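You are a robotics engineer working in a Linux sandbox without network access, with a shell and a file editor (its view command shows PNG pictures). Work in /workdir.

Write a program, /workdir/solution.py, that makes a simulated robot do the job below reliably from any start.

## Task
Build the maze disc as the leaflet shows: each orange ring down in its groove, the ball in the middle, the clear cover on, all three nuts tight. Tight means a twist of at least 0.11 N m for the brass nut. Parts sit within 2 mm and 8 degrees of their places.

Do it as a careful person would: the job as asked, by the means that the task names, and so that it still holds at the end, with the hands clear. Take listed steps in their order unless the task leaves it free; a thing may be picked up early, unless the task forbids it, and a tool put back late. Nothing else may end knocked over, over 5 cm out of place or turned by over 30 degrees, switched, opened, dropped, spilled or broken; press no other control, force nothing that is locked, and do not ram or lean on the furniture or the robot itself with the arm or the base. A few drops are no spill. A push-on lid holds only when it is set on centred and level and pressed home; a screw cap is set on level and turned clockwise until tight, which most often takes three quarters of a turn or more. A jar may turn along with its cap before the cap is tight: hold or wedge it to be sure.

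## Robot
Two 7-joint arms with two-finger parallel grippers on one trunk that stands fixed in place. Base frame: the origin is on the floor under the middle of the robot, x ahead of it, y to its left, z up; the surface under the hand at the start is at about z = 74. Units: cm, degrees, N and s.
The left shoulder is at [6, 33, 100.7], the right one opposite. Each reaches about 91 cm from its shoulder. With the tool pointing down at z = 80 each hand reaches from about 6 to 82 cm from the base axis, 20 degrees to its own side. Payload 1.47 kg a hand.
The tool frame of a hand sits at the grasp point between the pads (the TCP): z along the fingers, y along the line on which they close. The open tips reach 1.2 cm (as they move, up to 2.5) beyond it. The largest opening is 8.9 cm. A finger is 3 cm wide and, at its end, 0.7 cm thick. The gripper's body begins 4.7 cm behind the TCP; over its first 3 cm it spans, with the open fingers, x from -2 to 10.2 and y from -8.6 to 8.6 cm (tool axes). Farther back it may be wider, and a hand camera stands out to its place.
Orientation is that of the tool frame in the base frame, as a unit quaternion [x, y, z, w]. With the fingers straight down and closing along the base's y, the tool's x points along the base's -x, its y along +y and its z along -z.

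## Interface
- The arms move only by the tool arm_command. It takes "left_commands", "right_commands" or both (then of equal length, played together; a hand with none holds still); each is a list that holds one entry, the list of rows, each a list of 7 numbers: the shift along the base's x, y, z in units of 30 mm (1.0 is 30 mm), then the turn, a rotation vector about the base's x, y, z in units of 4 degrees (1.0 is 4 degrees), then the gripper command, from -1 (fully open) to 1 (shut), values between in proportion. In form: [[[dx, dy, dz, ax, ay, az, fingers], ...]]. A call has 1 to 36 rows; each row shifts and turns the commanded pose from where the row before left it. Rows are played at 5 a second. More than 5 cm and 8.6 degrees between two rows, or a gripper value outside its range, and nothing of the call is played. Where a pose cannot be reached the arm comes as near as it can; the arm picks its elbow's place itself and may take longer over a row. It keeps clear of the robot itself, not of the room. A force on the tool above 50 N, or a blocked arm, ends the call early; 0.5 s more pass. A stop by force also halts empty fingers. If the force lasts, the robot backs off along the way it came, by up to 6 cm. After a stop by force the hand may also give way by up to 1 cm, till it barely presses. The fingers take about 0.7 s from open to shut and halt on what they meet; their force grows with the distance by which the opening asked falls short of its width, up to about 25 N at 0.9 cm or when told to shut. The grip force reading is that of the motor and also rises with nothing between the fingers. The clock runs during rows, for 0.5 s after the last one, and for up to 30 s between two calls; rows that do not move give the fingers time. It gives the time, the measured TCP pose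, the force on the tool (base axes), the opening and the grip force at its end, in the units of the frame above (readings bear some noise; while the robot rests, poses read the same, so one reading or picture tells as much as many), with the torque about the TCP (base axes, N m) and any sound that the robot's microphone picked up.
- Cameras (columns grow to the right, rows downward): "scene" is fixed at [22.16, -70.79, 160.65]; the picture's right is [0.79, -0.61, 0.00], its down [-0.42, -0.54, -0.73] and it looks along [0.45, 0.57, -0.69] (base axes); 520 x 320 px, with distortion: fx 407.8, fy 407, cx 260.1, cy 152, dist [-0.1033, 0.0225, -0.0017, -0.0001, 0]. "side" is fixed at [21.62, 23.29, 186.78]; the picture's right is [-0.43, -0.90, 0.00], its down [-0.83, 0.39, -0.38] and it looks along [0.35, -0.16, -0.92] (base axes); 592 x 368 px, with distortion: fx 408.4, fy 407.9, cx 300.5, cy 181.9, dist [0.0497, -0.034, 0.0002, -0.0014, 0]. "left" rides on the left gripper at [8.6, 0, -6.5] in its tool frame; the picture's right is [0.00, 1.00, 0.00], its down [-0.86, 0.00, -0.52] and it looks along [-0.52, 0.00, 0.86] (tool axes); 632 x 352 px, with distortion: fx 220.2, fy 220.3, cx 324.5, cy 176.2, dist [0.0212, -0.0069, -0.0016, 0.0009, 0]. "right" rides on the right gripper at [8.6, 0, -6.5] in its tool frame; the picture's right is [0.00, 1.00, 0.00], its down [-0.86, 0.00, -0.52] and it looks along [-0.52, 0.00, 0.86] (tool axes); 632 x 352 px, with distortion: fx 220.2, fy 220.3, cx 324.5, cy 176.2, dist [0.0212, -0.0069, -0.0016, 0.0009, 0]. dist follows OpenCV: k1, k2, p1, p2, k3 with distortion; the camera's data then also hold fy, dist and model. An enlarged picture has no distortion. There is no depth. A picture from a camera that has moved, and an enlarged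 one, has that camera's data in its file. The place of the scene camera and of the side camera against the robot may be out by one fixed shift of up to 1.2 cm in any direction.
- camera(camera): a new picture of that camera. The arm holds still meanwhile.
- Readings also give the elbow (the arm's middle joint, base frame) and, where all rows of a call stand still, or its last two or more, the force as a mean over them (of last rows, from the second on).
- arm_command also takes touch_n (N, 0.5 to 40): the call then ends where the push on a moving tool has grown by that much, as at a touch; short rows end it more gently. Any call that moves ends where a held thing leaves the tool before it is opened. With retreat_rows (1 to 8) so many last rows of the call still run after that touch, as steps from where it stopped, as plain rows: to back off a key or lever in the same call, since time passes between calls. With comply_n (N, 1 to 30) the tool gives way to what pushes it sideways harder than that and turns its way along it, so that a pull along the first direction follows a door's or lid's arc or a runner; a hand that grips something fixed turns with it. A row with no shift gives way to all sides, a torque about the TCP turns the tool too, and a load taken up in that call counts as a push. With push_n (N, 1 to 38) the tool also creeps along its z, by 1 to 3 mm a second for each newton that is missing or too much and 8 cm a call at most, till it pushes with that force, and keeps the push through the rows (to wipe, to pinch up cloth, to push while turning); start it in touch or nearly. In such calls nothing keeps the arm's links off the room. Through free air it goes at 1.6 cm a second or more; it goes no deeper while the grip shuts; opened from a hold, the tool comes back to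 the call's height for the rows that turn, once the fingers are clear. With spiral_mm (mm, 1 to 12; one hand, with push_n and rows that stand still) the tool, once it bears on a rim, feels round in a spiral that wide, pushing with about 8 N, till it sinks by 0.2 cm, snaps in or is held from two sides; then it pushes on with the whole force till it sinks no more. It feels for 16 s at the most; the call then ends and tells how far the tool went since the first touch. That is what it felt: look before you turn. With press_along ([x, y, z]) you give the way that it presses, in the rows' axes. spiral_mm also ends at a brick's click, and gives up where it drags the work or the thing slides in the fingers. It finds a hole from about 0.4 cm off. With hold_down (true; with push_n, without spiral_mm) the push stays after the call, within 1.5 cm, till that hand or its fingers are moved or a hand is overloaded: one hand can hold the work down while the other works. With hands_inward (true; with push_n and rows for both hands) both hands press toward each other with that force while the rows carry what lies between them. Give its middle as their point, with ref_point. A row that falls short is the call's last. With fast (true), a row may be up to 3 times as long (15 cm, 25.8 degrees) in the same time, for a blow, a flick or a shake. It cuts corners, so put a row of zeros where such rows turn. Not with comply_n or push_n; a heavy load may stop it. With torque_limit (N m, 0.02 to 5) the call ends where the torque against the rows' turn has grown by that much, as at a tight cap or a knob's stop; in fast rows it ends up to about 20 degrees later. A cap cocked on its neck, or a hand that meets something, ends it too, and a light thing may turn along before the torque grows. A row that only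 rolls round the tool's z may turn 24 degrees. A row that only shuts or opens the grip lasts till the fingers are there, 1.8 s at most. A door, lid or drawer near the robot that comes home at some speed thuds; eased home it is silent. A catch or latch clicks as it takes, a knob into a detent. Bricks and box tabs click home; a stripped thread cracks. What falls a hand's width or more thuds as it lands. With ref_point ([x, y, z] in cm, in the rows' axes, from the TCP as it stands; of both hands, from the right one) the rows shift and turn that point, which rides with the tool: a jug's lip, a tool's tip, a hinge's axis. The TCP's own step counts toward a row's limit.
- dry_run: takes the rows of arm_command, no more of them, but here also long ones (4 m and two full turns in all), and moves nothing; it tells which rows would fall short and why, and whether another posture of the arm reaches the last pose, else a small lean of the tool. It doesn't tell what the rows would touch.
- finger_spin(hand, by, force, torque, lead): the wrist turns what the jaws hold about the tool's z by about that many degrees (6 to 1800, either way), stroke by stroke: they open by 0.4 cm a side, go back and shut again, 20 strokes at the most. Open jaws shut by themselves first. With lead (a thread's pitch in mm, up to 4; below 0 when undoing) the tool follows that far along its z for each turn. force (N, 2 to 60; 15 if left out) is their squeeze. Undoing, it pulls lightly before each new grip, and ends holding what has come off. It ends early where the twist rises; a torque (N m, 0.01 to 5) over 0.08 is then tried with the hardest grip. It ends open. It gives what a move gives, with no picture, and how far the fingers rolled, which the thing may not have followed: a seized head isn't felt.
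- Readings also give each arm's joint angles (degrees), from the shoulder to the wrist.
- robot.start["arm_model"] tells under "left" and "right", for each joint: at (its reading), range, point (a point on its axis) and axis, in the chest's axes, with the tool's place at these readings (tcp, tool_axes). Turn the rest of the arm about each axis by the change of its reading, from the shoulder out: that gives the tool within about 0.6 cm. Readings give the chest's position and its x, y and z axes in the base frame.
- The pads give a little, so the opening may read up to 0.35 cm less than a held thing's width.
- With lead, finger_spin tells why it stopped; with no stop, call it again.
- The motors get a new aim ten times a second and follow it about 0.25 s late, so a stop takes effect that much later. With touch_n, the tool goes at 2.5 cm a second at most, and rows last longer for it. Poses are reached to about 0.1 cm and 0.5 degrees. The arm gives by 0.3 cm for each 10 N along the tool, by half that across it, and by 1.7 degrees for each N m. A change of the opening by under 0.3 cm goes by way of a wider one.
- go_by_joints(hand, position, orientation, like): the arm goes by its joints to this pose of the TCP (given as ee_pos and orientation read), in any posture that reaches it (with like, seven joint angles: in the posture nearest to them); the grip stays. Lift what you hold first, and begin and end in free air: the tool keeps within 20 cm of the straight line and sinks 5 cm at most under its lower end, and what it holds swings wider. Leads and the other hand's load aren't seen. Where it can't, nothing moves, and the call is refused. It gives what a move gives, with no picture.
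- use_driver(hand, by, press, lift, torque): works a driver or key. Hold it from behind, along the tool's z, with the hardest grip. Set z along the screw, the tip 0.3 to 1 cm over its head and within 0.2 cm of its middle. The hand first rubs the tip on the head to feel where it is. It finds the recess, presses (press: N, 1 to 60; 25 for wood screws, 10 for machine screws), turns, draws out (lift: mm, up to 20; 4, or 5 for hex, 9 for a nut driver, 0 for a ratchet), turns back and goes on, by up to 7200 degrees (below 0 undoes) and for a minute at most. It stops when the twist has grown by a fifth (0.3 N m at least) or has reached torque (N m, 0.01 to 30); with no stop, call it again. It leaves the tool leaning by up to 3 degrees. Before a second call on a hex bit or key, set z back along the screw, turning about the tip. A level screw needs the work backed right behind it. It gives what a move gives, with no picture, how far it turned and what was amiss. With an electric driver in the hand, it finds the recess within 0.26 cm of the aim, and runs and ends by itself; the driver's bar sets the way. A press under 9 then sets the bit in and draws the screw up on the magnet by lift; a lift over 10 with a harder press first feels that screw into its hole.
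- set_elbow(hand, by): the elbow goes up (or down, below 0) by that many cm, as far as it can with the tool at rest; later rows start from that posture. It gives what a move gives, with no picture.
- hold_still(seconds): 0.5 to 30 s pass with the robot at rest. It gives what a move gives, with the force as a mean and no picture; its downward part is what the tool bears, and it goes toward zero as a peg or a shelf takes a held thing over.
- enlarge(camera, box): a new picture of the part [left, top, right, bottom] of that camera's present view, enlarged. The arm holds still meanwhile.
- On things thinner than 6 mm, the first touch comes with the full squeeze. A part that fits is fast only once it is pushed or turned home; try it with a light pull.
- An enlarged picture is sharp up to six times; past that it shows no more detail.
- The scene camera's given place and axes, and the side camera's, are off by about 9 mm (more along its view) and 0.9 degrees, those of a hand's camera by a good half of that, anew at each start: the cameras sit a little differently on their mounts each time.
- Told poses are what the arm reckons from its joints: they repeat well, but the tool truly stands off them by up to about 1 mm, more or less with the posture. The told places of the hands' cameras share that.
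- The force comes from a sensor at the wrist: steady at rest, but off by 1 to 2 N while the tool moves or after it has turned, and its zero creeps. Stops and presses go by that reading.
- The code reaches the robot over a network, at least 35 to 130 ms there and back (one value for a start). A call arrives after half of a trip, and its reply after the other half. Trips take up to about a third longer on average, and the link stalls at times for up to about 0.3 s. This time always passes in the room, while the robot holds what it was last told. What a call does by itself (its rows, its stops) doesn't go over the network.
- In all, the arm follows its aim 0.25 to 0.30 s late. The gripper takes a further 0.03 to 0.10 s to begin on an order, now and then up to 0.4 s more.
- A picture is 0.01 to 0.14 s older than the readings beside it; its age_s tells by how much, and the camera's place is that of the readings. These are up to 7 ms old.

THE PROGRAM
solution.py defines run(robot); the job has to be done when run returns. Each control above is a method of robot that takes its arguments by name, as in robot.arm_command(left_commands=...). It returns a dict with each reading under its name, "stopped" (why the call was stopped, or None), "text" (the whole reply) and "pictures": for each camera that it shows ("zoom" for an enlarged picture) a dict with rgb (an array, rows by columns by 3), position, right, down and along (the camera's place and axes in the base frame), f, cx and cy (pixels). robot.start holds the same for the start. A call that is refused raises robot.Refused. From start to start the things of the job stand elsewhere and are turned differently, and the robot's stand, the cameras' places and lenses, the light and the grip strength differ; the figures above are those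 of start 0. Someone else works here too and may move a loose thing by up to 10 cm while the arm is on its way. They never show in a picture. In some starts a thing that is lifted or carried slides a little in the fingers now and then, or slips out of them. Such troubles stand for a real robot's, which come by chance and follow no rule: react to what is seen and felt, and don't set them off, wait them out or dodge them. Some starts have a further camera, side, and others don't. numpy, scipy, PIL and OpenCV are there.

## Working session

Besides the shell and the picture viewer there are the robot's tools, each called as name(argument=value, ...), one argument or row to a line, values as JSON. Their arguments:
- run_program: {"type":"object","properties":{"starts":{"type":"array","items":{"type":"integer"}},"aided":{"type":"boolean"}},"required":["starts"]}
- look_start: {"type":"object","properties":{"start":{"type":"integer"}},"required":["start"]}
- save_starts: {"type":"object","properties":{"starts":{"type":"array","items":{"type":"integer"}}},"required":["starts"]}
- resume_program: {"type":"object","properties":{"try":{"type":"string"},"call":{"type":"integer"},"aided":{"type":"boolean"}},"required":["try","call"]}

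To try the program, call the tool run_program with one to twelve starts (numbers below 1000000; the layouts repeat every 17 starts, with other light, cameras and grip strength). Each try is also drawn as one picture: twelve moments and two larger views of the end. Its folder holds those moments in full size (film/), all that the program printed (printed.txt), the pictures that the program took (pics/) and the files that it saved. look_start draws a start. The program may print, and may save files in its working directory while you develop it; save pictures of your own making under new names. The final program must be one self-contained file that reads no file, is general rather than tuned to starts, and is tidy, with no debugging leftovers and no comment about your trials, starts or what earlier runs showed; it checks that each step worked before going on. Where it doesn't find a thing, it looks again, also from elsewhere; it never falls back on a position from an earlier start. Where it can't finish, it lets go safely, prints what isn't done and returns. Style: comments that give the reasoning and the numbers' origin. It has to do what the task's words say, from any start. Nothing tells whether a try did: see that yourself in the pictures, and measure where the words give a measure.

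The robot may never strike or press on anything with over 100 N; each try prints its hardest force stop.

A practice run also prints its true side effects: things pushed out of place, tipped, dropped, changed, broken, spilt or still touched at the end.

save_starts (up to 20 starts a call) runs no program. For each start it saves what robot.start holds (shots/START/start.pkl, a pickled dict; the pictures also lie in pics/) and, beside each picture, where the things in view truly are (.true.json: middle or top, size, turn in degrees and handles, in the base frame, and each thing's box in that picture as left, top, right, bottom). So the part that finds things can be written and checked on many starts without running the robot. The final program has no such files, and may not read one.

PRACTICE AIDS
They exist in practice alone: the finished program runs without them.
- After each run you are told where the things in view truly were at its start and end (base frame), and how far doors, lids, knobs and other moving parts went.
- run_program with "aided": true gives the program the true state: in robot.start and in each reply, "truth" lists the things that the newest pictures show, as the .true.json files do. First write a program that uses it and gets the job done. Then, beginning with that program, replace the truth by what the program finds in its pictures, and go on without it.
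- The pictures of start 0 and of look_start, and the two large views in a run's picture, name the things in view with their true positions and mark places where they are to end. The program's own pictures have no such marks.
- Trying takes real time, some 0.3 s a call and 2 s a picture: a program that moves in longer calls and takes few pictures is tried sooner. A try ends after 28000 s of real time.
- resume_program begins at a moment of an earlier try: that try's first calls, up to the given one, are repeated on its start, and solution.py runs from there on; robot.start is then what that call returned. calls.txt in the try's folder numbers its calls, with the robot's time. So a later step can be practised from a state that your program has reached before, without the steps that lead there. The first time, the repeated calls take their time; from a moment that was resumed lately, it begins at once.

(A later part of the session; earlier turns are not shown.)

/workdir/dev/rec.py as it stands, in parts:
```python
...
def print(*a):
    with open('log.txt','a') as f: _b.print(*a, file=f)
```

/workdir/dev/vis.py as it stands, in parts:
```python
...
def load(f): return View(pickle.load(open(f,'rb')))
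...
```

```bash
cd /workdir && cat src/40_arm.py src/50_dish.py; cat dev/rp.py dev/rec.py
```

```text
# --------------------------------------------------------------------------------- arms
class Link:
    """The connection to the robot; it keeps the newest readings."""

    def __init__(self, robot):
        self.robot, self.readings = robot, robot.start

    def call(self, control, **arguments):
        reply = getattr(self.robot, control)(**arguments)
        if "left_ee_pos" in reply:
            self.readings = reply
        return reply


class Arm:
    """One arm with its gripper and camera."""

    def __init__(self, link, side):
        self.link, self.side = link, side
        self.sign = 1 if side == "left" else -1
        start = link.robot.start
        self.shoulder = (np.array(start["chest position"])
                         + np.array(start["arm_model"][side]["point"][0]) @ np.array(start["chest axes"]))
        self.lens = View(start["pictures"][side])
        self.mount = np.zeros(6)
        self.calibrated = False
        self.aim = self.pose      # the commanded pose, from which rows count
        self.grip = -1.0

    def reading(self, name):
        return self.link.readings[f"{self.side}_{name}"]

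    @property
    def pose(self):
        return Pose(np.array(self.reading("ee_pos")),
                    Rotation.from_quat(self.reading("orientation")).as_matrix())

    @property
    def opening(self):
        return self.reading("finger_gap")

    # ---- what it can reach
    def slack(self, pose):
        """How many cm the arm could stretch beyond this pose."""
        axis = pose.R[:, 2]
        out = pose.p - WRIST_BACK * axis - self.shoulder
        aside = out - (out @ axis) * axis
        return ARM_STRETCH - np.linalg.norm(out - WRIST_ASIDE * aside / np.linalg.norm(aside))

    def yaw_for(self, point, winding):
        return bearing(point - self.shoulder) + self.sign * winding

    def winding(self, pose):
        """The wrist's roll, 0 to 360, from the camera facing the shoulder. Its stops lie at both ends."""
        upright = turn(swing(pose.R[:, 2], -UP)) @ pose.R
        yaw = bearing(-upright[:, 0])
        return self.sign * (yaw - bearing(pose.p - self.shoulder)) % 360

    def reaches(self, pose, slack=1.0):
        return self.slack(pose) >= slack and 12 <= self.winding(pose) <= 335

    # ---- moving
    def path(self, start, target, step=3.0, spin=8.0):
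        """Poses along a straight line, rolling the way that stays off the wrist's stops."""
        now = self.winding(start)
        if start is self.aim:
            now += 360 * round((self.reading("joint angles")[6] + 180 - now) / 360)
        lean_from, lean_to = swing(-UP, start.R[:, 2]), swing(-UP, target.R[:, 2])
        roll = self.yaw_for(target.p, self.winding(target)) - self.yaw_for(start.p, now)
        count = int(np.ceil(max(np.linalg.norm(target.p - start.p) / step, 1,
                                (abs(roll) + np.linalg.norm(lean_to - lean_from)) / spin)))
        upright = turn(-lean_from) @ start.R
        return [Pose(start.p + share * (target.p - start.p),
                     turn(lean_from + share * (lean_to - lean_from)) @ turn(share * roll * UP) @ upright)
                for share in np.arange(1, count + 1) / count]

    def rows_through(self, poses):
        """Rows count in units of 3 cm and 4 degrees."""
        return [[*(after.p - before.p) / 3, *turn_vector(after.R @ before.R.T) / 4, self.grip]
                for before, after in zip([self.aim] + poses, poses)]

    def rows_to(self, target, step, spin):
        return self.rows_through(self.path(self.aim, target, step, spin))

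    def still(self, count):
        return [[0, 0, 0, 0, 0, 0, self.grip]] * count

    def play(self, rows, **options):
        """Send rows and follow the commanded pose. Returns why they stopped early, or None."""
        for first in range(0, len(rows), 36):
            batch = np.array(rows[first:first + 36], float)
            reply = self.link.call("arm_command", **{f"{self.side}_commands": [batch.tolist()]}, **options)
            for row in batch:
                self.aim = self.aim.nudged(row[:6] * [3, 3, 3, 4, 4, 4])
            off = np.linalg.norm(turn_vector(self.aim.R @ self.pose.R.T))
            if reply["stopped"] or np.linalg.norm(self.aim.p - self.pose.p) > 0.6 or off > 2:
                self.aim = self.pose
            if reply["stopped"]:
                return reply["stopped"]
        return None

    def go(self, target, step=3.0, spin=8.0, **options):
        """Move straight to target, step cm and spin degrees a row. True if it got there."""
        stopped = self.play(self.rows_to(target, step, spin) + self.still(1), **options)
        return (not stopped and np.linalg.norm(self.pose.p - target.p) < 0.5
                and np.linalg.norm(turn_vector(self.pose.R @ target.R.T)) < 2)

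    def feel(self, target, newtons, step=0.25):
        """Creep to target. True if it touched something on the way."""
        return self.play(self.rows_to(target, step, 2.0), touch_n=newtons) is not None

    def set_fingers(self, opening):
        self.grip = float(np.clip(1 - 2 * opening / FULL_OPENING, -1, 1))
        self.play(self.still(3))

    # ---- seeing
    def look(self):
        picture = self.link.call("camera", camera=self.side)["pictures"][self.side]
        return View(picture, self.mount, self.opening)

    def look_at(self, points):
        """A picture enlarged (six times at most: more shows no more) to just hold these points."""
        self.lens.told = self.pose @ Pose(CAMERA_AT, CAMERA_AXES)
        self.lens.set_mount(self.mount)
        size = np.array([self.lens.width, self.lens.height])
        uv = np.clip(self.lens.project(np.reshape(points, (-1, 3))), 0, size)
        share = max(((uv.max(axis=0) - uv.min(axis=0)) / size).max(), 1 / 6)
        if share > 0.9:
            return self.look()
        half = share * size / 2
        middle = np.clip((uv.max(axis=0) + uv.min(axis=0)) / 2, half, size - half)
        box = [int(round(side)) for side in (*middle - half, *middle + half)]
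        picture = self.link.call("enlarge", camera=self.side, box=box)["pictures"]["zoom"]
        return View(picture, self.mount, self.opening)

    def facing(self, point, distance, winding, lean=0.0):
        """The tool pose that puts point on the camera's axis, that far from the lens."""
        pose = Pose.tool(point, self.yaw_for(point, winding), lean)
        return pose.shifted(-pose.R @ (CAMERA_AT + distance * CAMERA_AXES[:, 2]))


# ------------------------------------------------------------------- the dish, calibration
def spot_dish(view, floor):
    """The middle of the best green disc of the dish's size, and how well it matches (0 to 1)."""
    step = 0.4
    grid = level_grid((58, 0), (32, 60), step, floor + RIM_HEIGHT / 2)
    green = view.sample(view.greenness() / (view.brightness() + 20), grid, 0.0) > 0.2
    score = blur(green, band(0, 9.5, step)) - blur(green, band(11.5, 14, step))
    best = np.unravel_index(score.argmax(), score.shape)
    return np.r_[grid[best][:2], floor], score[best]


def align_dish(view, near):
    """The dish's level pose in one close view, from the pattern of grooves and bridges.

    An uncalibrated camera may be nearer or farther than told, so heights are tried too.
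    """
    step, light = 0.08, view.dish_light()
    pattern = sum(band(r.outer + 0.1, r.outer + 0.5, step, 8.2) + band(r.inner - 0.5, r.inner - 0.1, step, 8.2)
                  - 2 * band(r.inner, r.outer, step, 8.2) for r in RINGS)
    tries = []
    for rise in np.arange(-3.0, 3.1, 0.3):
        grid = level_grid(near, 12, step, near[2] + rise)
        score = np.where(apart(grid, near) < 4, blur(view.sample(light, grid, 100.0), pattern), -np.inf)
        tries.append((score.max(), grid[np.unravel_index(score.argmax(), score.shape)]))
    centre = max(tries, key=lambda entry: entry[0])[1]
    yaws, offsets = np.arange(0.0, 360.0, 0.5), np.linspace(-0.5, 0.5, 11)
    bridges = sum(view.sample(light, centre + ring.radius * radial(
        yaws[:, None] + ring.bridge + ring.bridge_width * offsets), 0.0).mean(axis=1) for ring in RINGS)
    return Pose.level(centre, yaws[bridges.argmax()])


def calibrate(views, dish, dish_sigma):
    """Find a camera's mount and the dish's level pose together, from views of the empty dish.

    Rolling the wrist between the views tells the two apart. The mount's sigma is the
    robot's stated error. Returns the mount, the dish and the share of edges that fit.
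    """
    sigma = np.r_[np.full(6, 0.8), dish_sigma]
    seen = [fit_pose(DISH.edges, [view], align_dish(view, dish.p), FREE, (0.3, 0.2, 0.1))[0] for view in views]
    sets = [DISH.edges(view, pose, 0.08) for view, pose in zip(views, seen)]
    start = Pose.level(dish.p, seen[0].yaw) if dish_sigma[3] > 1 else dish

    def unpack(x):
        return x[:6], start.nudged(np.r_[x[6:9], 0, 0, x[9]])

    def residuals(x):
        mount, pose = unpack(x)
        misfits = []
        for edges in sets:
            edges.view.set_mount(mount)
            # A view's errors come from the arm's posture (0.5 mm), so its points count as few.
            misfits.append(edges.misfit(pose) / 0.05 * np.sqrt(12 / max(len(edges.points), 12)))
        return np.r_[np.concatenate(misfits), x / sigma]

    x = least_squares(residuals, np.zeros(10), loss="soft_l1", f_scale=1.0).x
    residuals(x)
    mount, pose = unpack(x)
    share = sum((abs(e.misfit(pose)) < 0.12).sum() for e in sets) / max(sum(e.sought for e in sets), 1)
    return mount, pose, share


import pickle,glob,cv2,numpy as np,sys,json,re,os
sys.path.insert(0,'/workdir'); from mont import mont
np.set_printoptions(precision=2,suppress=True,linewidth=170)
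def records(d):
    d='/workdir/runs/'+d; out=[]
    files=[f for f in sorted(glob.glob(d+'/pics/*.png'),key=lambda f:int(os.path.basename(f).split('_')[0])) if not os.path.basename(f).startswith('000_')]
    with open(d+'/rec.pkl','rb') as f:
        while True:
            try: name,kw,r=pickle.load(f)
            except Exception: break
            for k,p in r.get('pictures',{}).items():
                if name=='start': p['rgb']=cv2.imdecode(p['rgb'],1)
                else: p['file']=files.pop(0)
            out.append((name,kw,r))
    return out
def pic(r):
    p=dict(list(r['pictures'].values())[0]); p['rgb']=cv2.imread(p['file'])[...,::-1].copy(); return p
class Refused(Exception): pass
class End(BaseException): pass
class Replay:
    Refused=Refused
    def __init__(s,d): s.R=records(d); s.start=s.R[0][2]; s.i=0
    def __getattr__(s,name):
        def call(**kw):
            s.i+=1
            if s.i>=len(s.R): raise End('end of record')
            n,k,r=s.R[s.i]
            if n!=name: raise End(f'call {s.i}: recorded {n}, asked {name}')
            if r.get('pictures'): r=dict(r,pictures={list(r['pictures'])[0]:pic(r)})
            return r
        return call
def views(d):
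    import core
    m=pickle.load(open(f'/workdir/runs/{d}/cal.pkl','rb')); out=[]
    for n,k,r in records(d)[1:]:
        if r.get('pictures'):
            v=core.View(pic(r),m[0] if k['camera']=='left' else m[1],8.89); v.side=k['camera']; v.kind=n; out.append(v)
    return out,core.Pose.level(m[2],m[3])
def truth(s):
    sys.path.insert(0,'/workdir'); import tr
    T=tr.truth(s%17,'/workdir/shots')
    if s%17==3: T.append({'name':'steel ball','centre':[74.3,-4.5,74.6]})
    return T
def bgr(v): return np.ascontiguousarray(v.rgb[...,::-1].astype(np.uint8))
def dots(im,uv,col=(0,0,255),k=1):
    for u in np.reshape(uv,(-1,2)):
        if np.isfinite(u).all() and abs(u).max()<5000: cv2.circle(im,(int(round((u[0]+.5)*k-.5)),int(round((u[1]+.5)*k-.5))),1 if k>1 else 0,col,-1)
    return im


# ======================= development wrapper (not part of the solution)
import pickle as _pk, time as _time
np.set_printoptions(precision=2, suppress=True, linewidth=160)
class _Rec:
    def __init__(s, robot):
        s._r = robot; s.start = robot.start; s.Refused = robot.Refused; s._n = 0
        s._f = open('rec.pkl', 'wb'); s._dump('start', {}, robot.start)
    def _dump(s, name, kw, r):
        r = dict(r)
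        if 'pictures' in r:
            r['pictures'] = {k: {**p, 'rgb': cv2.imencode('.png', p['rgb'], [cv2.IMWRITE_PNG_COMPRESSION, 1])[1] if name == 'start' else None} for k, p in r['pictures'].items()}
        _pk.dump((name, kw, r), s._f); s._f.flush()
    def __getattr__(s, name):
        fn = getattr(s._r, name)
        def call(**kw):
            r = fn(**kw); s._n += 1; s._dump(name, kw, r); return r
        return call
_run = run
def run(robot):
    _run(_Rec(robot))
import builtins as _b
def print(*a):
    with open('log.txt','a') as f: _b.print(*a, file=f)
```

```bash
cd /workdir && cat dev/e6.py; cat dev/e3.py; cat tr.py
```

```text
def run(robot):
    link=Link(robot); arms={s:Arm(link,s) for s in('left','right')}
    L,R=arms['left'],arms['right']
    def show(a,tag,ok=''): print(a.side,tag,ok,np.array(a.reading('joint angles')),a.reading('elbow'),'err',(a.pose.p-a.aim.p)*10,turn_vector(a.pose.R@a.aim.R.T),link.readings['clock'],[v for k,v in link.readings.items() if 'reach' in k])
    def natural(a,t):
        like=[-a.sign*bearing(t.p-a.shoulder),20,0,100,0,70,a.winding(t)-180]
        try:
            r=link.call('go_by_joints',hand=a.side,position=t.p.tolist(),orientation=Rotation.from_matrix(t.R).as_quat().tolist(),like=[float(x) for x in like]); a.aim=t
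            show(a,'natural',r['stopped'])
        except robot.Refused as e: print('refused',e)
    def T(a,p,w,lean=0): p=np.array(p,float); return Pose.tool(p,a.yaw_for(p,w),lean)
    for a in (R,L):
        show(a,'start'); natural(a,a.pose if 12<a.winding(a.pose)<335 else T(a,a.pose.p,30))
    for a in (R,L):
        s=a.sign
        for rep in (0,1):
          for p,w,lean in(((60,2*s,88),25,0),((60,2*s,88),290,0),((69,2*s,86),160,0),((44,38*s,84),100,0),((60,2*s,86),200,0),((34,0,84),180,-30),((84,32*s,84),180,-30),((50,-20*s,84),40,0),((40,65*s,100),30,0)):
            t=T(a,p,w,lean); ok=a.go(t); show(a,f'{p} {w} {lean} slack {a.slack(t):.1f}',ok)
            if rep and abs(a.reading('joint angles')[2])>35 and p[0]<70: natural(a,t)
          natural(a,a.aim)
def run(robot):
    link=Link(robot); arms={s:Arm(link,s) for s in('left','right')}
    floor=TABLE_GUESS+FLOOR_HEIGHT
    c=[spot_dish(View(p),floor) for p in robot.start['pictures'].values()]; 
    D=max(c,key=lambda t:t[1])[0]
    L,R=arms['left'],arms['right']
    def park(a): 
        p=np.array([30,a.sign*48,100.]); a.go(Pose.tool(p,a.yaw_for(p,30))) or print("FAIL park")
    def survey(a,ys):
        for y in ys:
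            p=np.array([42,y,108.]); t=Pose.tool(p,a.yaw_for(p,0) ); t=Pose.tool(p,0 if a.sign*(0-bearing(p-a.shoulder))>12 else a.yaw_for(p,15))
            a.go(t) or print("FAIL survey",y)
            a.look()
            for dy in(-10,10):
                for x in (47,73):
                    a.look_at(around(np.array([x,y+dy,74.]),14))
    park(R)
    V=[]
    for w,lean,d in((25,0,21),(110,0,21),(200,0,21),(290,0,21),(180,-20,21),(25,15,22)):
        L.go(L.facing(D,d,w,lean)) or print("FAIL",w,L.reading("joint angles")); V.append(L.look_at(around(D,10.8,1.5)))
    t=_time.time(); L.mount,dish,sh=calibrate(V,Pose.level(D),np.array([3,3,.05,30])); print(L.mount,dish.p,dish.yaw,sh,_time.time()-t)
    survey(L,[D[1],D[1]+20,D[1]+38]); park(L)
    V=[]
    for w in(25,60,110):
        t=R.facing(D,26,w,8 if w<90 else 0)
        while R.slack(t)<2: t=t.shifted(radial(bearing(R.shoulder-D)))
        R.go(t) or print("FAIL R",w); V.append(R.look_at(around(D,10.8,1.5)))
    R.mount,d2,sh=calibrate(V,dish,np.array([.05,.05,.05,.1])); print(R.mount,d2.p,d2.yaw,sh)
    survey(R,[D[1]-20,D[1]-38])
    _pk.dump((L.mount,R.mount,dish.p,dish.yaw),open('cal.pkl','wb'))
import json,glob,pickle,sys
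def truth(s,d='shots'):
    T={}
    for f in sorted(glob.glob(f'{d}/{s}/pics/000_*.true.json')):
        for t in json.load(open(f))['things']:
            T[(t['name'],tuple(t['centre']))]=t
    return list(T.values())
if __name__=='__main__':
  for s in range(17):
    st=pickle.load(open(f'shots/{s}/start.pkl','rb'))
    print(s,list(st['pictures']),st['left_ee_pos'],st['right_ee_pos'],st['chest position'])
    print('   ',' | '.join(f"{t['name'].replace(' maze ring','').replace('brass ','')} {t['centre'][0]:.0f},{t['centre'][1]:.0f},{t['foot_top_z'][0]} y{t['yaw']:.0f}"+(f" s{t['size'][0]}" if s<3 else '') for t in sorted(truth(s),key=lambda t:t['name'])))
```

View /workdir/start0/pics/000_scene.png

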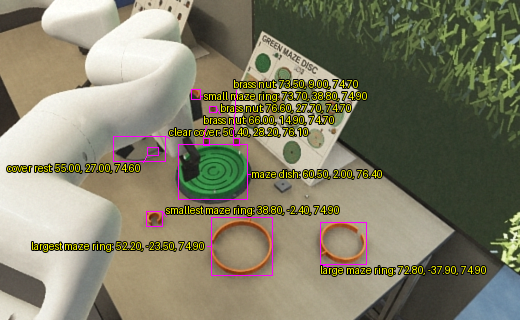

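View /workdir/start0/pics/000_side.png

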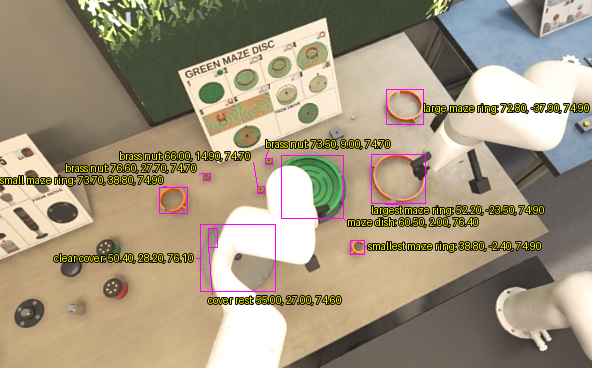

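```bash
cd /workdir && python3 tr.py | cut -c1-700; cat dev/e5.py
```

```text
0 ['scene', 'right', 'left', 'side'] [43.96, 14.36, 99.25] [42.18, -18.95, 108.26] [0.01, 0.01, 100.71]
    nut 77,28,74.0 y146 s2.0 | nut 66,15,74.0 y161 s2.0 | nut 74,9,74.0 y151 s2.0 | clear cover 50,28,75.2 y-4 s20.3 | cover rest 55,27,74.0 y-91 s12.0 | large 73,-38,74.0 y-28 s11.9 | largest 52,-24,74.0 y-21 s15.0 | maze dish 60,2,74.6 y-90 s20.0 | small 74,39,74.0 y-110 s7.6 | smallest 39,-2,74.0 y154 s3.9 | steel ball 76,-21,74.0 y94 s1.2
1 ['scene', 'right', 'left', 'side'] [45.04, 10.79, 99.68] [38.42, -25.82, 105.55] [0.01, 0.01, 100.7]
    nut 47,-2,74.0 y-66 s2.0 | nut 86,32,74.0 y-101 s2.0 | nut 73,46,74.0 y92 s2.0 | clear cover 52,28,75.2 y100 s20.3 | cover rest 56,26,74.0 y-101 s12.0 | large 83,-28,74.0 y177 s11.9 | largest 52,-20,74.0 y89 s15.0 | maze dish 60,2,74.6 y-90 s20.0 | small 72,31,74.0 y-57 s7.6 | smallest 55,-42,74.0 y-139 s3.9 | steel ball 69,-18,74.0 y-160 s1.2
2 ['scene', 'right', 'left', 'side'] [29.25, 65.56, 101.38] [45.73, -6.6, 102.43] [-0.01, 0.0, 100.72]
    ball holder 74,1,74.0 y-90 s3.6 | nut 72,48,74.0 y-61 s2.0 | nut 73,62,74.0 y83 s2.0 | nut 71,38,74.0 y-164 s2.0 | clear cover 54,44,75.2 y161 s20.3 | cover rest 56,46,74.0 y-99 s12.0 | lamp module 56,75,74.0 y-90 s5.0 | large 76,-24,74.0 y-75 s11.9 | largest 46,-7,74.0 y129 s15.0 | maze dish 60,17,74.6 y-90 s20.0 | small 84,63,74.0 y-116 s7.6 | smallest 72,-12,74.0 y87 s3.9 | steel ball 46,13,74.0 y35 s1.2 | tower pole 55,85,74.0 y-90 s2.5
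3 ['scene', 'right', 'left', 'side'] [42.36, 18.63, 106.43] [40.06, -23.2, 107.98] [-0.0, -0.01, 100.7]
    nut 75,41,74.0 y-150 | nut 86,30,74.0 y128 | nut 66,18,74.0 y125 | clear cover 46,31,73.7 y-68 | cover rest 54,27,74.0 y-95 | large 68,-39,74.0 y98 | largest 44,-19,74.0 y-78 | maze dish 60,2,74.6 y-90 | small 72,29,74.0 y-77 | smallest 43,-34,74.0 y126
4 ['scene', 'right', 'left', 'side'] [44.88, 66.94, 105.21] [42.59, -17.91, 100.81] [0.01, 0.0, 100.69]
    ball holder 74,-14,74.0 y-90 | nut 65,17,74.0 y-70 | nut 70,20,74.0 y-43 | nut 63,36,74.0 y-88 | clear cover 48,24,74.0 y1 | lamp module 56,60,74.0 y-90 | lamp module 67,59,74.0 y-90 | large 85,-29,74.0 y136 | largest 49,-29,74.0 y-62 | maze dish 60,2,74.6 y-90 | small 89,35,74.0 y-16 | smallest 65,-32,74.0 y-142 | steel ball 73,-7,74.0 y-151 | tower lid 67,70,74.0 y-90 | tower pole 55,70,74.0 y-90
5 ['scene', 'right', 'left', 'side'] [43.28, 31.26, 104.04] [44.55, -12.57, 100.6] [-0.0, -0.01, 100.7]
    ball holder 74,-4,74.0 y-90 | nut 71,28,74.0 y-13 | nut 72,36,74.0 y-33 | nut 68,42,74.0 y-38 | clear cover 46,39,73.6 y49 | cover rest 56,40,74.0 y-82 | large 70,-26,74.0 y-82 | largest 43,-7,74.0 y-90 | maze dish 60,12,74.6 y-90 | small 83,46,74.0 y179 | smallest 54,-20,74.0 y-78 | steel ball 74,16,74.0 y1
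6 ['scene', 'right', 'left', 'side'] [33.14, 62.45, 103.32] [44.41, -13.06, 99.04] [-0.0, -0.01, 100.69]
    ball holder 74,-4,74.0 y-90 | nut 76,31,74.0 y-119 | nut 70,41,74.0 y5 | nut 81,36,74.0 y-62 | clear cover 50,37,73.8 y-92 | lamp module 56,70,74.0 y-90 | lamp module 67,69,74.0 y-90 | large 74,-19,74.0 y-1 | largest 44,-9,74.0 y168 | maze dish 60,12,74.6 y-90 | small 86,58,74.0 y-109 | smallest 56,-29,74.0 y71 | steel ball 56,-1,74.0 y166 | tower pole 55,80,74.0 y-90
7 ['scene', 'right', 'left', 'side'] [43.2, 25.33, 107.15] [42.26, -18.89, 101.82] [0.01, 0.02, 100.68]
    ball holder 74,-4,74.0 y-90 | nut 46,9,74.0 y-38 | nut 75,38,74.0 y-144 | nut 67,37,74.0 y104 | clear cover 48,43,73.6 y139 | cover rest 53,35,74.0 y-99 | large 80,-24,74.0 y-95 | largest 50,-12,74.0 y141 | maze dish 60,12,74.6 y-90 | small 84,58,74.0 y-87 | smallest 42,-29,74.0 y6 | steel ball 75,19,74.0 y-61
8 ['scene', 'right', 'left', 'side'] [33.5, 62.11, 102.02] [42.39, -18.52, 105.14] [-0.0, -0.01, 100.7]
    nut 71,36,74.0 y-110 | nut 83,50,74.0 y-147 | nut 76,38,74.0 y-153 | clear cover 54,43,75.2 y21 | cover rest 56,45,74.0 y-64 | lamp module 61,75,74.0 y-90 | large 84,-25,74.0 y-157 | largest 56,-11,74.0 y-74 | small 74,48,74.0 y94 | smallest 60,-30,74.0 y-53 | steel ball 68,-9,74.0 y-169 | tower pole 60,85,74.0 y-90
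9 ['scene', 'right', 'left', 'side'] [37.02, 12.69, 108.3] [41.0, -21.46, 109.35] [-0.01, -0.01, 100.7]
    nut 63,26,74.0 y-69 | nut 45,12,74.0 y-64 | nut 77,38,74.0 y109 | clear cover 44,38,75.2 y8 | cover rest 49,37,74.0 y-89 | large 76,-23,74.0 y-89 | largest 51,-13,74.0 y-63 | maze dish 60,12,74.6 y-90 | small 74,52,74.0 y-117 | smallest 54,-33,74.0 y-61 | steel ball 55,-26,74.0 y-139
10 ['scene', 'right', 'left', 'side'] [44.98, 10.67, 102.75] [44.04, -24.38, 107.42] [0.02, -0.0, 100.72]
    nut 75,32,74.0 y-153 | nut 72,16,74.0 y-54 | nut 44,11,74.0 y-20 | clear cover 56,29,75.2 y105 | cover rest 61,24,74.0 y-94 | large 56,-42,74.0 y-117 | largest 59,-21,74.0 y-55 | maze dish 60,2,74.6 y-90 | small 79,47,74.0 y25 | smallest 70,-35,74.0 y165 | steel ball 74,-24,74.0 y126
11 ['scene', 'right', 'left', 'side'] [49.41, 60.93, 103.07] [48.29, -30.23, 102.07] [0.01, -0.0, 100.69]
    ball holder 74,-14,74.0 y-90 | nut 74,12,74.0 y137 | nut 72,18,74.0 y-124 | nut 84,32,74.0 y-164 | clear cover 51,32,73.9 y-16 | lamp module 56,60,74.0 y-90 | lamp module 67,59,74.0 y-90 | large 74,-40,74.0 y-66 | largest 54,-22,74.0 y-158 | maze dish 60,2,74.6 y-90 | small 73,37,74.0 y8 | smallest 53,-42,74.0 y-169 | steel ball 49,-35,74.0 y41 | tower lid 67,70,74.0 y-90 | tower pole 55,70,74.0 y-90
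12 ['scene', 'right', 'left', 'side'] [49.32, 24.8, 99.11] [44.05, -14.24, 104.91] [-0.01, -0.0, 100.7]
    ball holder 74,-4,74.0 y-90 | nut 76,26,74.0 y28 | nut 75,38,74.0 y138 | nut 67,27,74.0 y-121 | clear cover 53,49,74.0 y97 | cover rest 55,39,74.0 y-84 | large 68,-34,74.0 y-111 | largest 51,-12,74.0 y-44 | leaflet 89,13,74.0 y-90 | maze dish 60,12,74.6 y-90 | small 88,51,74.0 y107 | smallest 52,-31,74.0 y-123 | steel ball 74,16,74.0 y-57
13 ['scene', 'right', 'left', 'side'] [42.82, 17.65, 100.93] [41.61, -20.17, 103.96] [0.02, 0.0, 100.71]
    ball holder 74,6,74.0 y-90 | nut 66,7,74.0 y86 | nut 75,17,74.0 y123 | nut 76,35,74.0 y-78 | clear cover 55,49,75.2 y17 | cover rest 58,42,74.0 y-106 | large 74,-22,74.0 y127 | largest 48,-4,74.0 y-66 | maze dish 60,22,74.6 y-90 | small 74,61,74.0 y-100 | smallest 56,-25,74.0 y-141 | steel ball 63,-4,74.0 y163
14 ['scene', 'right', 'left', 'side'] [45.88, 27.3, 100.82] [38.03, -9.27, 106.94] [0.01, -0.01, 100.69]
    ball holder 74,6,74.0 y-90 | nut 75,35,74.0 y32 | nut 66,38,74.0 y137 | nut 72,40,74.0 y146 | clear cover 56,55,73.7 y-110 | cover rest 55,41,74.0 y-77 | large 81,-21,74.0 y73 | largest 59,-1,74.0 y89 | maze dish 60,22,74.6 y-90 | small 78,61,74.0 y103 | smallest 46,-18,74.0 y-30 | steel ball 68,-24,74.0 y9
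15 ['scene', 'right', 'left', 'side'] [37.92, 9.83, 109.3] [42.01, -19.47, 103.39] [0.01, 0.0, 100.69]
    nut 44,14,74.0 y172 | nut 71,24,74.0 y-1 | nut 75,27,74.0 y-72 | clear cover 51,40,73.9 y-28 | large 73,-31,74.0 y0 | largest 54,-12,74.0 y-129 | maze dish 60,12,74.6 y-90 | small 86,38,74.0 y-20 | smallest 46,-34,74.0 y141 | steel ball 74,-12,74.0 y-123
16 ['scene', 'right', 'left', 'side'] [43.59, 15.49, 101.55] [42.1, -19.1, 101.56] [0.01, 0.0, 100.7]
    ball holder 74,-4,74.0 y-90 | nut 76,4,74.0 y32 | nut 67,42,74.0 y169 | nut 73,30,74.0 y-156 | clear cover 53,42,75.2 y85 | cover rest 56,41,74.0 y-81 | large 59,-16,74.0 y-55 | largest 38,-5,74.0 y33 | maze dish 60,12,74.6 y-90 | small 84,45,74.0 y95 | smallest 59,-33,74.0 y-58 | steel ball 67,-2,74.0 y-68
def run(robot):
    st=_pk.load(open('/workdir/shots/0/start.pkl','rb')) if False else None
    link=Link(robot); arms={s:Arm(link,s) for s in('left','right')}
    L,R=arms['left'],arms['right']
    T={}
    def note(r):
        for t in r.get('truth',[]): T[t['name'] if 'nut' not in t['name'] else ('nut',tuple(np.round(t['centre'][:2])))]=t
    note(robot.start)
    def shot(a,pts,tag,show=''):
        v=a.look_at(pts) if pts is not None else a.look(); cv2.imwrite(tag+'.png',v.rgb[...,::-1])
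    def tell(tag,name):
        r=link.call('camera',camera='side'); print(tag,[(t['name'],t['centre'],t['yaw'],t['foot_top_z']) for t in r['truth'] if name in t['name']])
    def brief(tag):
        r=link.readings; print(tag,{k:v for k,v in r.items() if k not in('text','pictures','truth') and not any(w in k for w in('right_','chest','elbow','orientation'))})
    D=np.array([60.5,2,75.5]); 
    def park(a):
        p=np.array([30,a.sign*48,100.]); a.go(Pose.tool(p,a.yaw_for(p,30)))
    park(R)
    V=[]
    for w,lean,d in((25,0,21),(110,0,21),(200,0,21),(290,0,21),(180,-20,21),(25,15,22)):
        L.go(L.facing(D,d,w,lean)); V.append(L.look_at(around(D,10.8,1.5)))
    L.mount,dish,sh=calibrate(V,Pose.level(D),np.array([3,3,.02,30])); print(L.mount,dish.p,dish.yaw,sh)
    # smallest ring only
    ring=RINGS[3]; t=T['smallest maze ring']; pose=Pose.level([*t['centre'][:2],74],t['yaw']+90+ring.bridge); seat=dish@ring.seat
    G=[g for g in ring.grips(pose,0) if L.reaches((pose@g.hand).shifted(5*UP)) and L.reaches((seat@g.hand).shifted(5*UP))]
    g=min(G,key=lambda g:g.cost+abs(L.winding(pose@g.hand)-120)/200+abs(L.winding(seat@g.hand)-120)/200)
    g.hand=g.hand.shifted(.25*UP)
    L.grip=1-2*g.opening/8.9; L.go((pose@g.hand).shifted(6*UP))
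    v=L.look_at(around(pose.p,ring.extent+1,2)); r=ring.spot(v,level_grid(pose.p,ring.extent+3,.1,74.),.1)[0]
    pose,sh=fit_pose(ring,[v],r,ON_TABLE,(.4,.15,.1))
    L.go((pose@g.hand).shifted(2*UP)); L.feel(pose@g.hand,5,.5); L.set_fingers(0); L.go(L.aim.shifted(6*UP),step=1.5)
    held=g.hand.inverse()
    L.go((seat@held.inverse()).shifted(5.5*UP),step=2.5,spin=7); L.go((seat@held.inverse()).shifted(2.4*UP),step=1.5)
    v=L.look_at(around(dish.p,6,4)); rp,sh=fit_pose(ring,[v],v.tool@held,FREE,(.5,.25,.12,.08)); held=v.tool.inverse()@rp
    want=seat@held.inverse(); L.go(want.shifted(.6*UP),step=1); print('err',(L.pose.p-want.p)*10)
    print(L.feel(want.shifted(-.3*UP),4,.1),'err',(L.pose.p-want.p)*10)
    L.go(want.shifted(-.2*UP)); print('push err',(L.pose.p-want.p)*10,L.reading('ft_force'))
    L.go(want); L.set_fingers(3.95); print(L.opening,(L.pose.p-want.p)*10); L.go(L.aim.shifted(6*UP),step=1); print((L.pose.p-want.p)*10)
    park(L)
    # ball
    b=np.array(T['steel ball']['centre']); b[2]=74.6
    hand=Pose.tool(b,R.yaw_for(b,180),-8); hand=hand.shifted(-hand.R@np.array([0,0,fingertip(1.2)-.25]))
    R.grip=1-2*2.6/8.9; print('ball hover',R.go(hand.shifted(5*UP))); shot(R,around(b,2.5,1),'ball_a')
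    R.go(hand.shifted(1.5*UP)); print(R.feel(hand,5,.5)); R.set_fingers(0); print('gap',R.opening); R.go(R.aim.shifted(6*UP),step=1.5)
    shot(R,around(R.pose(np.array([0,0,2.])),2.5),'ball_b')
    c=D+(1.5+.05+.25)*UP; hand=Pose.tool(c,R.yaw_for(c,60)); hand=hand.shifted(-hand.R@np.array([0,0,fingertip(1.2)-.25]))
    R.go(hand.shifted(4*UP)); shot(R,around(D,3,6),'ball_c'); print(R.feel(hand,3,.5),(R.pose.p-hand.p)*10); shot(R,around(D,3,2),'ball_d'); tell('held','ball')
    R.set_fingers(2.0); tell('dropped','ball'); R.go(R.facing(D,18,60)); shot(R,around(D,3,2),'ball_e'); tell('later','ball'); tell('ring','smallest'); park(R)
    # cover
    t=T['clear cover']; cp=Pose.level([*t['centre'][:2],75.2],t['yaw']+90)
    g=grip_at(1.2*UP,.55,0,0,4,2.0); best=None
    for y in range(0,360,120):
        for k in range(3):
            h=Pose.tool(g.hand.p,y+60-180); s=dish@Pose.level(1.5*UP,120*k)
            sc=abs(L.winding(cp@h)-150)+abs(L.winding(s@h)-150)
            if best is None or sc<best[0]: best=(sc,h,s)
    _,h,s=best; L.grip=1-2*4/8.9
    L.go((cp@h).shifted(8*UP)); shot(L,None,'cov_a')
    for k in range(3): shot(L,around(cp(9.5*radial(np.array(120.*k))),1.5),f'cov_a{k}')
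    L.go((cp@h).shifted(2*UP)); L.feel(cp@h,5,.5); L.set_fingers(0); print('gap',L.opening); L.go(L.aim.shifted(6*UP),step=1.5); brief('cover lifted'); shot(L,None,'cov_b')
    for k in range(3): shot(L,around((L.pose@h.inverse())(9.5*radial(np.array(120.*k))),1.5),f'cov_b{k}')
    L.go((s@h).shifted(5*UP),step=2,spin=6); shot(L,None,'cov_c'); L.go((s@h).shifted(1.8*UP),step=1); shot(L,None,'cov_d'); tell('hover','cover')
    for k in range(3): shot(L,around((L.pose@h.inverse())(9.5*radial(np.array(120.*k))),1.5),f'cov_d{k}')
    print(L.feel((s@h).shifted(-.3*UP),4,.15),(L.pose.p-(s@h).p)*10); brief('touch')
    if L.pose.p[2]-(s@h).p[2]>.3:
        L.play(L.still(3),push_n=8,spiral_mm=3); brief('spiral'); print((L.pose.p-(s@h).p)*10)
    L.set_fingers(4); L.aim=L.pose; L.go(L.aim.shifted(7*UP),step=1.5); shot(L,None,'cov_e'); tell('cover','cover')
    # nuts
    nuts=[t for k,t in T.items() if k[0]=='nut']
    for i,t in enumerate(nuts):
        n=np.array([*t['centre'][:2],74.]); stud=dish(9.5*radial(np.array(120.*i))+2.8*UP)
        yaw=bearing(n-D)+180*(i!=9)
        if not 20<L.winding(Pose.tool(n,yaw))<330: yaw+=180
        g=grip_at(1.0*UP,.5,yaw,0,3.2,2.0); h=Pose.level(n)@g.hand; L.grip=1-2*3.2/8.9
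        print('nut',i,n,L.slack(h),L.go(h.shifted(7*UP))); shot(L,around(n,2,1.5),f'nut{i}_a'); L.go(h.shifted(2*UP)); L.feel(h,5,.5); L.set_fingers(0); print('gap',L.opening); L.go(L.aim.shifted(8*UP),step=1.5)
        up=g.hand.p[2]; h=Pose.tool(stud+up*UP,L.yaw_for(stud,170))
        L.go(h.shifted(3*UP)); shot(L,around(stud,2,5),f'nut{i}_b'); L.go(h.shifted(.5*UP),step=1); shot(L,around(stud,2,2),f'nut{i}_c')
        print(L.feel(h.shifted(-.8*UP),3,.1),(L.pose.p-h.p)*10); brief('touch'); shot(L,around(stud,2,2),f'nut{i}_d')
        if i==1: L.play(L.still(3),push_n=6,spiral_mm=2); brief('spiral'); print((L.pose.p-h.p)*10)
        for j in range(4):
            r=link.call('finger_spin',hand='left',by=1800,torque=.17,lead=.8); brief('spin'); print((L.pose.p-h.p)*10)
            if j==0: print(r['text'])
            if 'twist' in str(r['stopped'])+r['text'] or 'torque rose' in r['text']: break
        L.aim=L.pose; L.set_fingers(3.5); L.go(L.aim.shifted(7*UP),step=1.5); shot(L,around(stud,2,2),f'nut{i}_e'); tell('nut','nut')
```

```bash
cd /workdir && cat dev/e4.py; nproc; free -g; ls runs/008_start0 | head -20; python3 -c "
import pickle
st=pickle.load(open('shots/0/start.pkl','rb'))
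print(st.keys()); print(st['arm_model'])"
```

```text
def sav(name,view,sets=(),k=2):
    im=cv2.resize(view.rgb[...,::-1].astype(np.uint8),None,fx=k,fy=k,interpolation=cv2.INTER_CUBIC)
    for e,pose in sets:
        for u,m in zip(e.view.project(pose(e.points)),abs(e.misfit(pose))):
            cv2.circle(im,(int((u[0]+.5)*k),int((u[1]+.5)*k)),1,(255,0,0) if m<.04 else (255,0,255),-1)
    cv2.imwrite(name+'.png',im)
def run(robot):
    link=Link(robot); arms={s:Arm(link,s) for s in('left','right')}
    L,R=arms['left'],arms['right']
    D=max([spot_dish(View(p),75.5) for p in robot.start['pictures'].values()],key=lambda t:t[1])[0]
    p=np.array([30,-48,100.]); R.go(Pose.tool(p,R.yaw_for(p,30)))
    V=[]
    for w,lean,d in((25,0,21),(110,0,21),(200,0,21),(290,0,21),(180,-20,21),(25,15,22)):
        L.go(L.facing(D,d,w,lean)); V.append(L.look_at(around(D,10.8,1.5)))
    L.mount,dish,sh=calibrate(V,Pose.level(D),np.array([3,3,.02,30])); print(L.mount,dish.p,dish.yaw,sh)
    placed=[]
    for ring in (RINGS[0],RINGS[2],RINGS[3]):
        name=ring.name.replace(' ring',' maze ring')
        t=[t for t in robot.start['truth'] if t['name']==name][0]
        pose=Pose.level([*t['centre'][:2],74],t['yaw']+90+ring.bridge)
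        seat=dish@ring.seat
        G=[g for g in ring.grips(pose,0) if L.reaches((pose@g.hand).shifted(5*UP)) and L.reaches((seat@g.hand).shifted(5*UP))
           and apart((seat@g.hand).p,dish(STUD_RADIUS*radial(np.array(STUD_ANGLES)))).min()>4.5]
        g=min(G,key=lambda g:g.cost+abs(L.winding(pose@g.hand)-120)/200+abs(L.winding(seat@g.hand)-120)/200)
        print(ring.name,len(G),'grip',g.hand.p,L.winding(pose@g.hand),L.winding(seat@g.hand))
        L.grip=1-2*g.opening/8.9
        L.go((pose@g.hand).shifted(6*UP))
        v=L.look_at(around(pose.p,ring.extent+1,2)); r=ring.spot(v,level_grid(pose.p,ring.extent+3,.1,74.),.1)[0]
        pose,sh=fit_pose(ring,[v],r,ON_TABLE,(.4,.15,.1)); print(' table',pose.p,pose.yaw,sh); sav(f'{ring.radius}_a',v,[(ring.edges(v,pose,.1),pose)])
        L.go((pose@g.hand).shifted(2*UP)); print(' feel',L.feel(pose@g.hand,5,.5))
        L.set_fingers(0); print(' gap',L.opening,g.width,L.reading('grip_force'),L.reading('ft_force'))
        L.go(L.aim.shifted(6*UP),step=1.5)
        held=g.hand.inverse()
        def measure(tag):
            nonlocal held
            guess=L.pose@held
            v=L.look_at(np.vstack([around(guess.p,ring.extent+.5,2),around(dish.p,max(ring.outer+.5,6))]))
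            rp,sh=fit_pose(ring,[v],v.tool@held,FREE,(.5,.25,.12,.08))
            held=v.tool.inverse()@rp
            sp=Dish(placed+[(ring,rp)]); dp,sh2=fit_pose(sp,[v],dish,np.array([.1,.1,.1,.1,.1,.3]),(.15,.1))
            err=(dp@ring.seat).inverse()@rp
            print('  ',tag,'err mm',err.p*10,'rot',turn_vector(err.R),'share %.2f %.2f'%(sh,sh2),'dish',(dp.p-dish.p)*10,'%.2f'%(dp.yaw-dish.yaw),'held',(g.hand@held).p*10,turn_vector((g.hand@held).R),'F',L.reading('ft_force'))
            sav(f'{ring.radius}_{tag}',v,[(ring.edges(v,rp,.1),rp),(sp.edges(v,dp,.1),dp)])
            return dp@ring.seat,v.tool
        L.go((seat@held.inverse()).shifted(5.5*UP),step=2.5,spin=7); L.go((seat@held.inverse()).shifted(2.4*UP),step=1.5)
        s,tool=measure('b')
        L.go(s.shifted(.6*UP)@held.inverse(),step=1)
        for i in range(2):
            s,tool=measure(f'c{i}')
            want=s.shifted(.6*UP)@held.inverse()
            L.go(Pose(L.aim.p+want.p-tool.p,want.R@tool.R.T@L.aim.R))
        s,tool=measure('d')
        z0=L.pose.p[2]
        print(' touch',L.feel(L.aim.shifted(-.9*UP),4,.1),z0-L.pose.p[2]); s,tool=measure('e')
        L.play(L.still(5),push_n=10,spiral_mm=2); print(' spiral',[l for l in link.readings['text'].split('\n') if ':' not in l or 'stop' in l or 'spiral' in l or 'sound' in l],link.readings['stopped'],z0-L.pose.p[2])
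        s,tool=measure('f')
        L.set_fingers(g.width+.6); L.aim=L.pose; L.go(L.aim.shifted(6*UP),step=1)
        v=L.look_at(around(dish.p,ring.extent+.5,2)); rp,sh=fit_pose(ring,[v],seat,FREE,(.5,.25,.12,.08))
        sp=Dish(placed+[(ring,rp)]); dp,sh2=fit_pose(sp,[v],dish,np.array([.1,.1,.1,.1,.1,.3]),(.15,.1)); err=(dp@ring.seat).inverse()@rp
        print('   end err mm',err.p*10,turn_vector(err.R),sh,sh2); sav(f'{ring.radius}_g',v,[(ring.edges(v,rp,.1),rp)])
        placed.append((ring,rp))
2
               total        used        free      shared  buff/cache   available
Mem:               3           0           3           0           0           3
Swap:              0           0           0
ball_a.png
ball_b.png
ball_c.png
ball_d.png
ball_e.png
calls.txt
cov_a.png
cov_a0.png
cov_a1.png
cov_a2.png
cov_b.png
cov_b0.png
cov_b1.png
cov_b2.png
cov_c.png
cov_d.png
cov_d0.png
cov_d1.png
cov_d2.png
cov_e.png
dict_keys(['stopped', 'text', 'clock', 'left_ee_pos', 'left_orientation', 'left_ft_force', 'left_wrist_torque', 'left_finger_gap', 'left_grip_force', 'left_joint angles', 'left_elbow', 'right_ee_pos', 'right_orientation', 'right_ft_force', 'right_wrist_torque', 'right_finger_gap', 'right_grip_force', 'right_joint angles', 'right_elbow', 'chest position', 'chest axes', 'pictures', 'arm_model'])
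{'left': {'at': [79.64, -15.36, -48.92, 122.9, -12.5, 67.85, -143.48], 'range': [[-175.0, 175.0], [-116.0, 118.0], [-175.0, 175.0], [-3.0, 181.0], [-175.0, 175.0], [-95.0, 178.0], [-175.0, 175.0]], 'point': [[6.0, 33.0, 0.0], [6.0, 33.0, 0.0], [4.6, 40.63, 28.25], [9.1, 38.07, 29.17], [37.87, 18.84, 23.24], [37.87, 18.84, 23.24], [43.98, 14.33, 13.53]], 'axis': [[0.0, 0.0, -1.0], [0.9837, 0.1798, 0.0], [0.0476, -0.2605, -0.9643], [0.5157, 0.8332, -0.1996], [-0.7441, 0.551, 0.3777], [0.5954, 0.8035, 0.0008], [0.0001, -0.001, 1.0]], 'slides': [False, False, False, False, False, False, False], 'tcp': [43.98, 14.34, -1.45], 'tool_axes': [[-1.0, 0.0003, 0.0001], [0.0003, 1.0, 0.001], [-0.0001, 0.001, -1.0]]}, 'right': {'at': [81.86, -28.88, -46.8, 114.97, -20.31, 85.81, -139.7], 'range': [[-175.0, 175.0], [-116.0, 118.0], [-175.0, 175.0], [-3.0, 181.0], [-175.0, 175.0], [-95.0, 178.0], [-175.0, 175.0]], 'point': [[6.0, -33.0, 0.0], [6.0, -33.0, 0.0], [4.0, -47.01, 25.66], [8.23, -44.44, 27.39], [36.42, -24.06, 32.23], [36.42, -24.06, 32.23], [42.19, -19.08, 22.55]], 'axis': [[0.0, 0.0, 1.0], [-0.9899, 0.1416, 0.0], [-0.0684, -0.4782, 0.8756], [-0.5872, 0.7288, 0.3521], [0.76, 0.6462, -0.0699], [-0.6474, 0.7621, 0.0063], [-0.0017, 0.0068, -1.0]], 'slides': [False, False, False, False, False, False, False], 'tcp': [42.17, -18.97, 7.57], 'tool_axes': [[-1.0, -0.0008, 0.0017], [-0.0008, 1.0, 0.0068], [-0.0017, 0.0068, -1.0]]}}
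```

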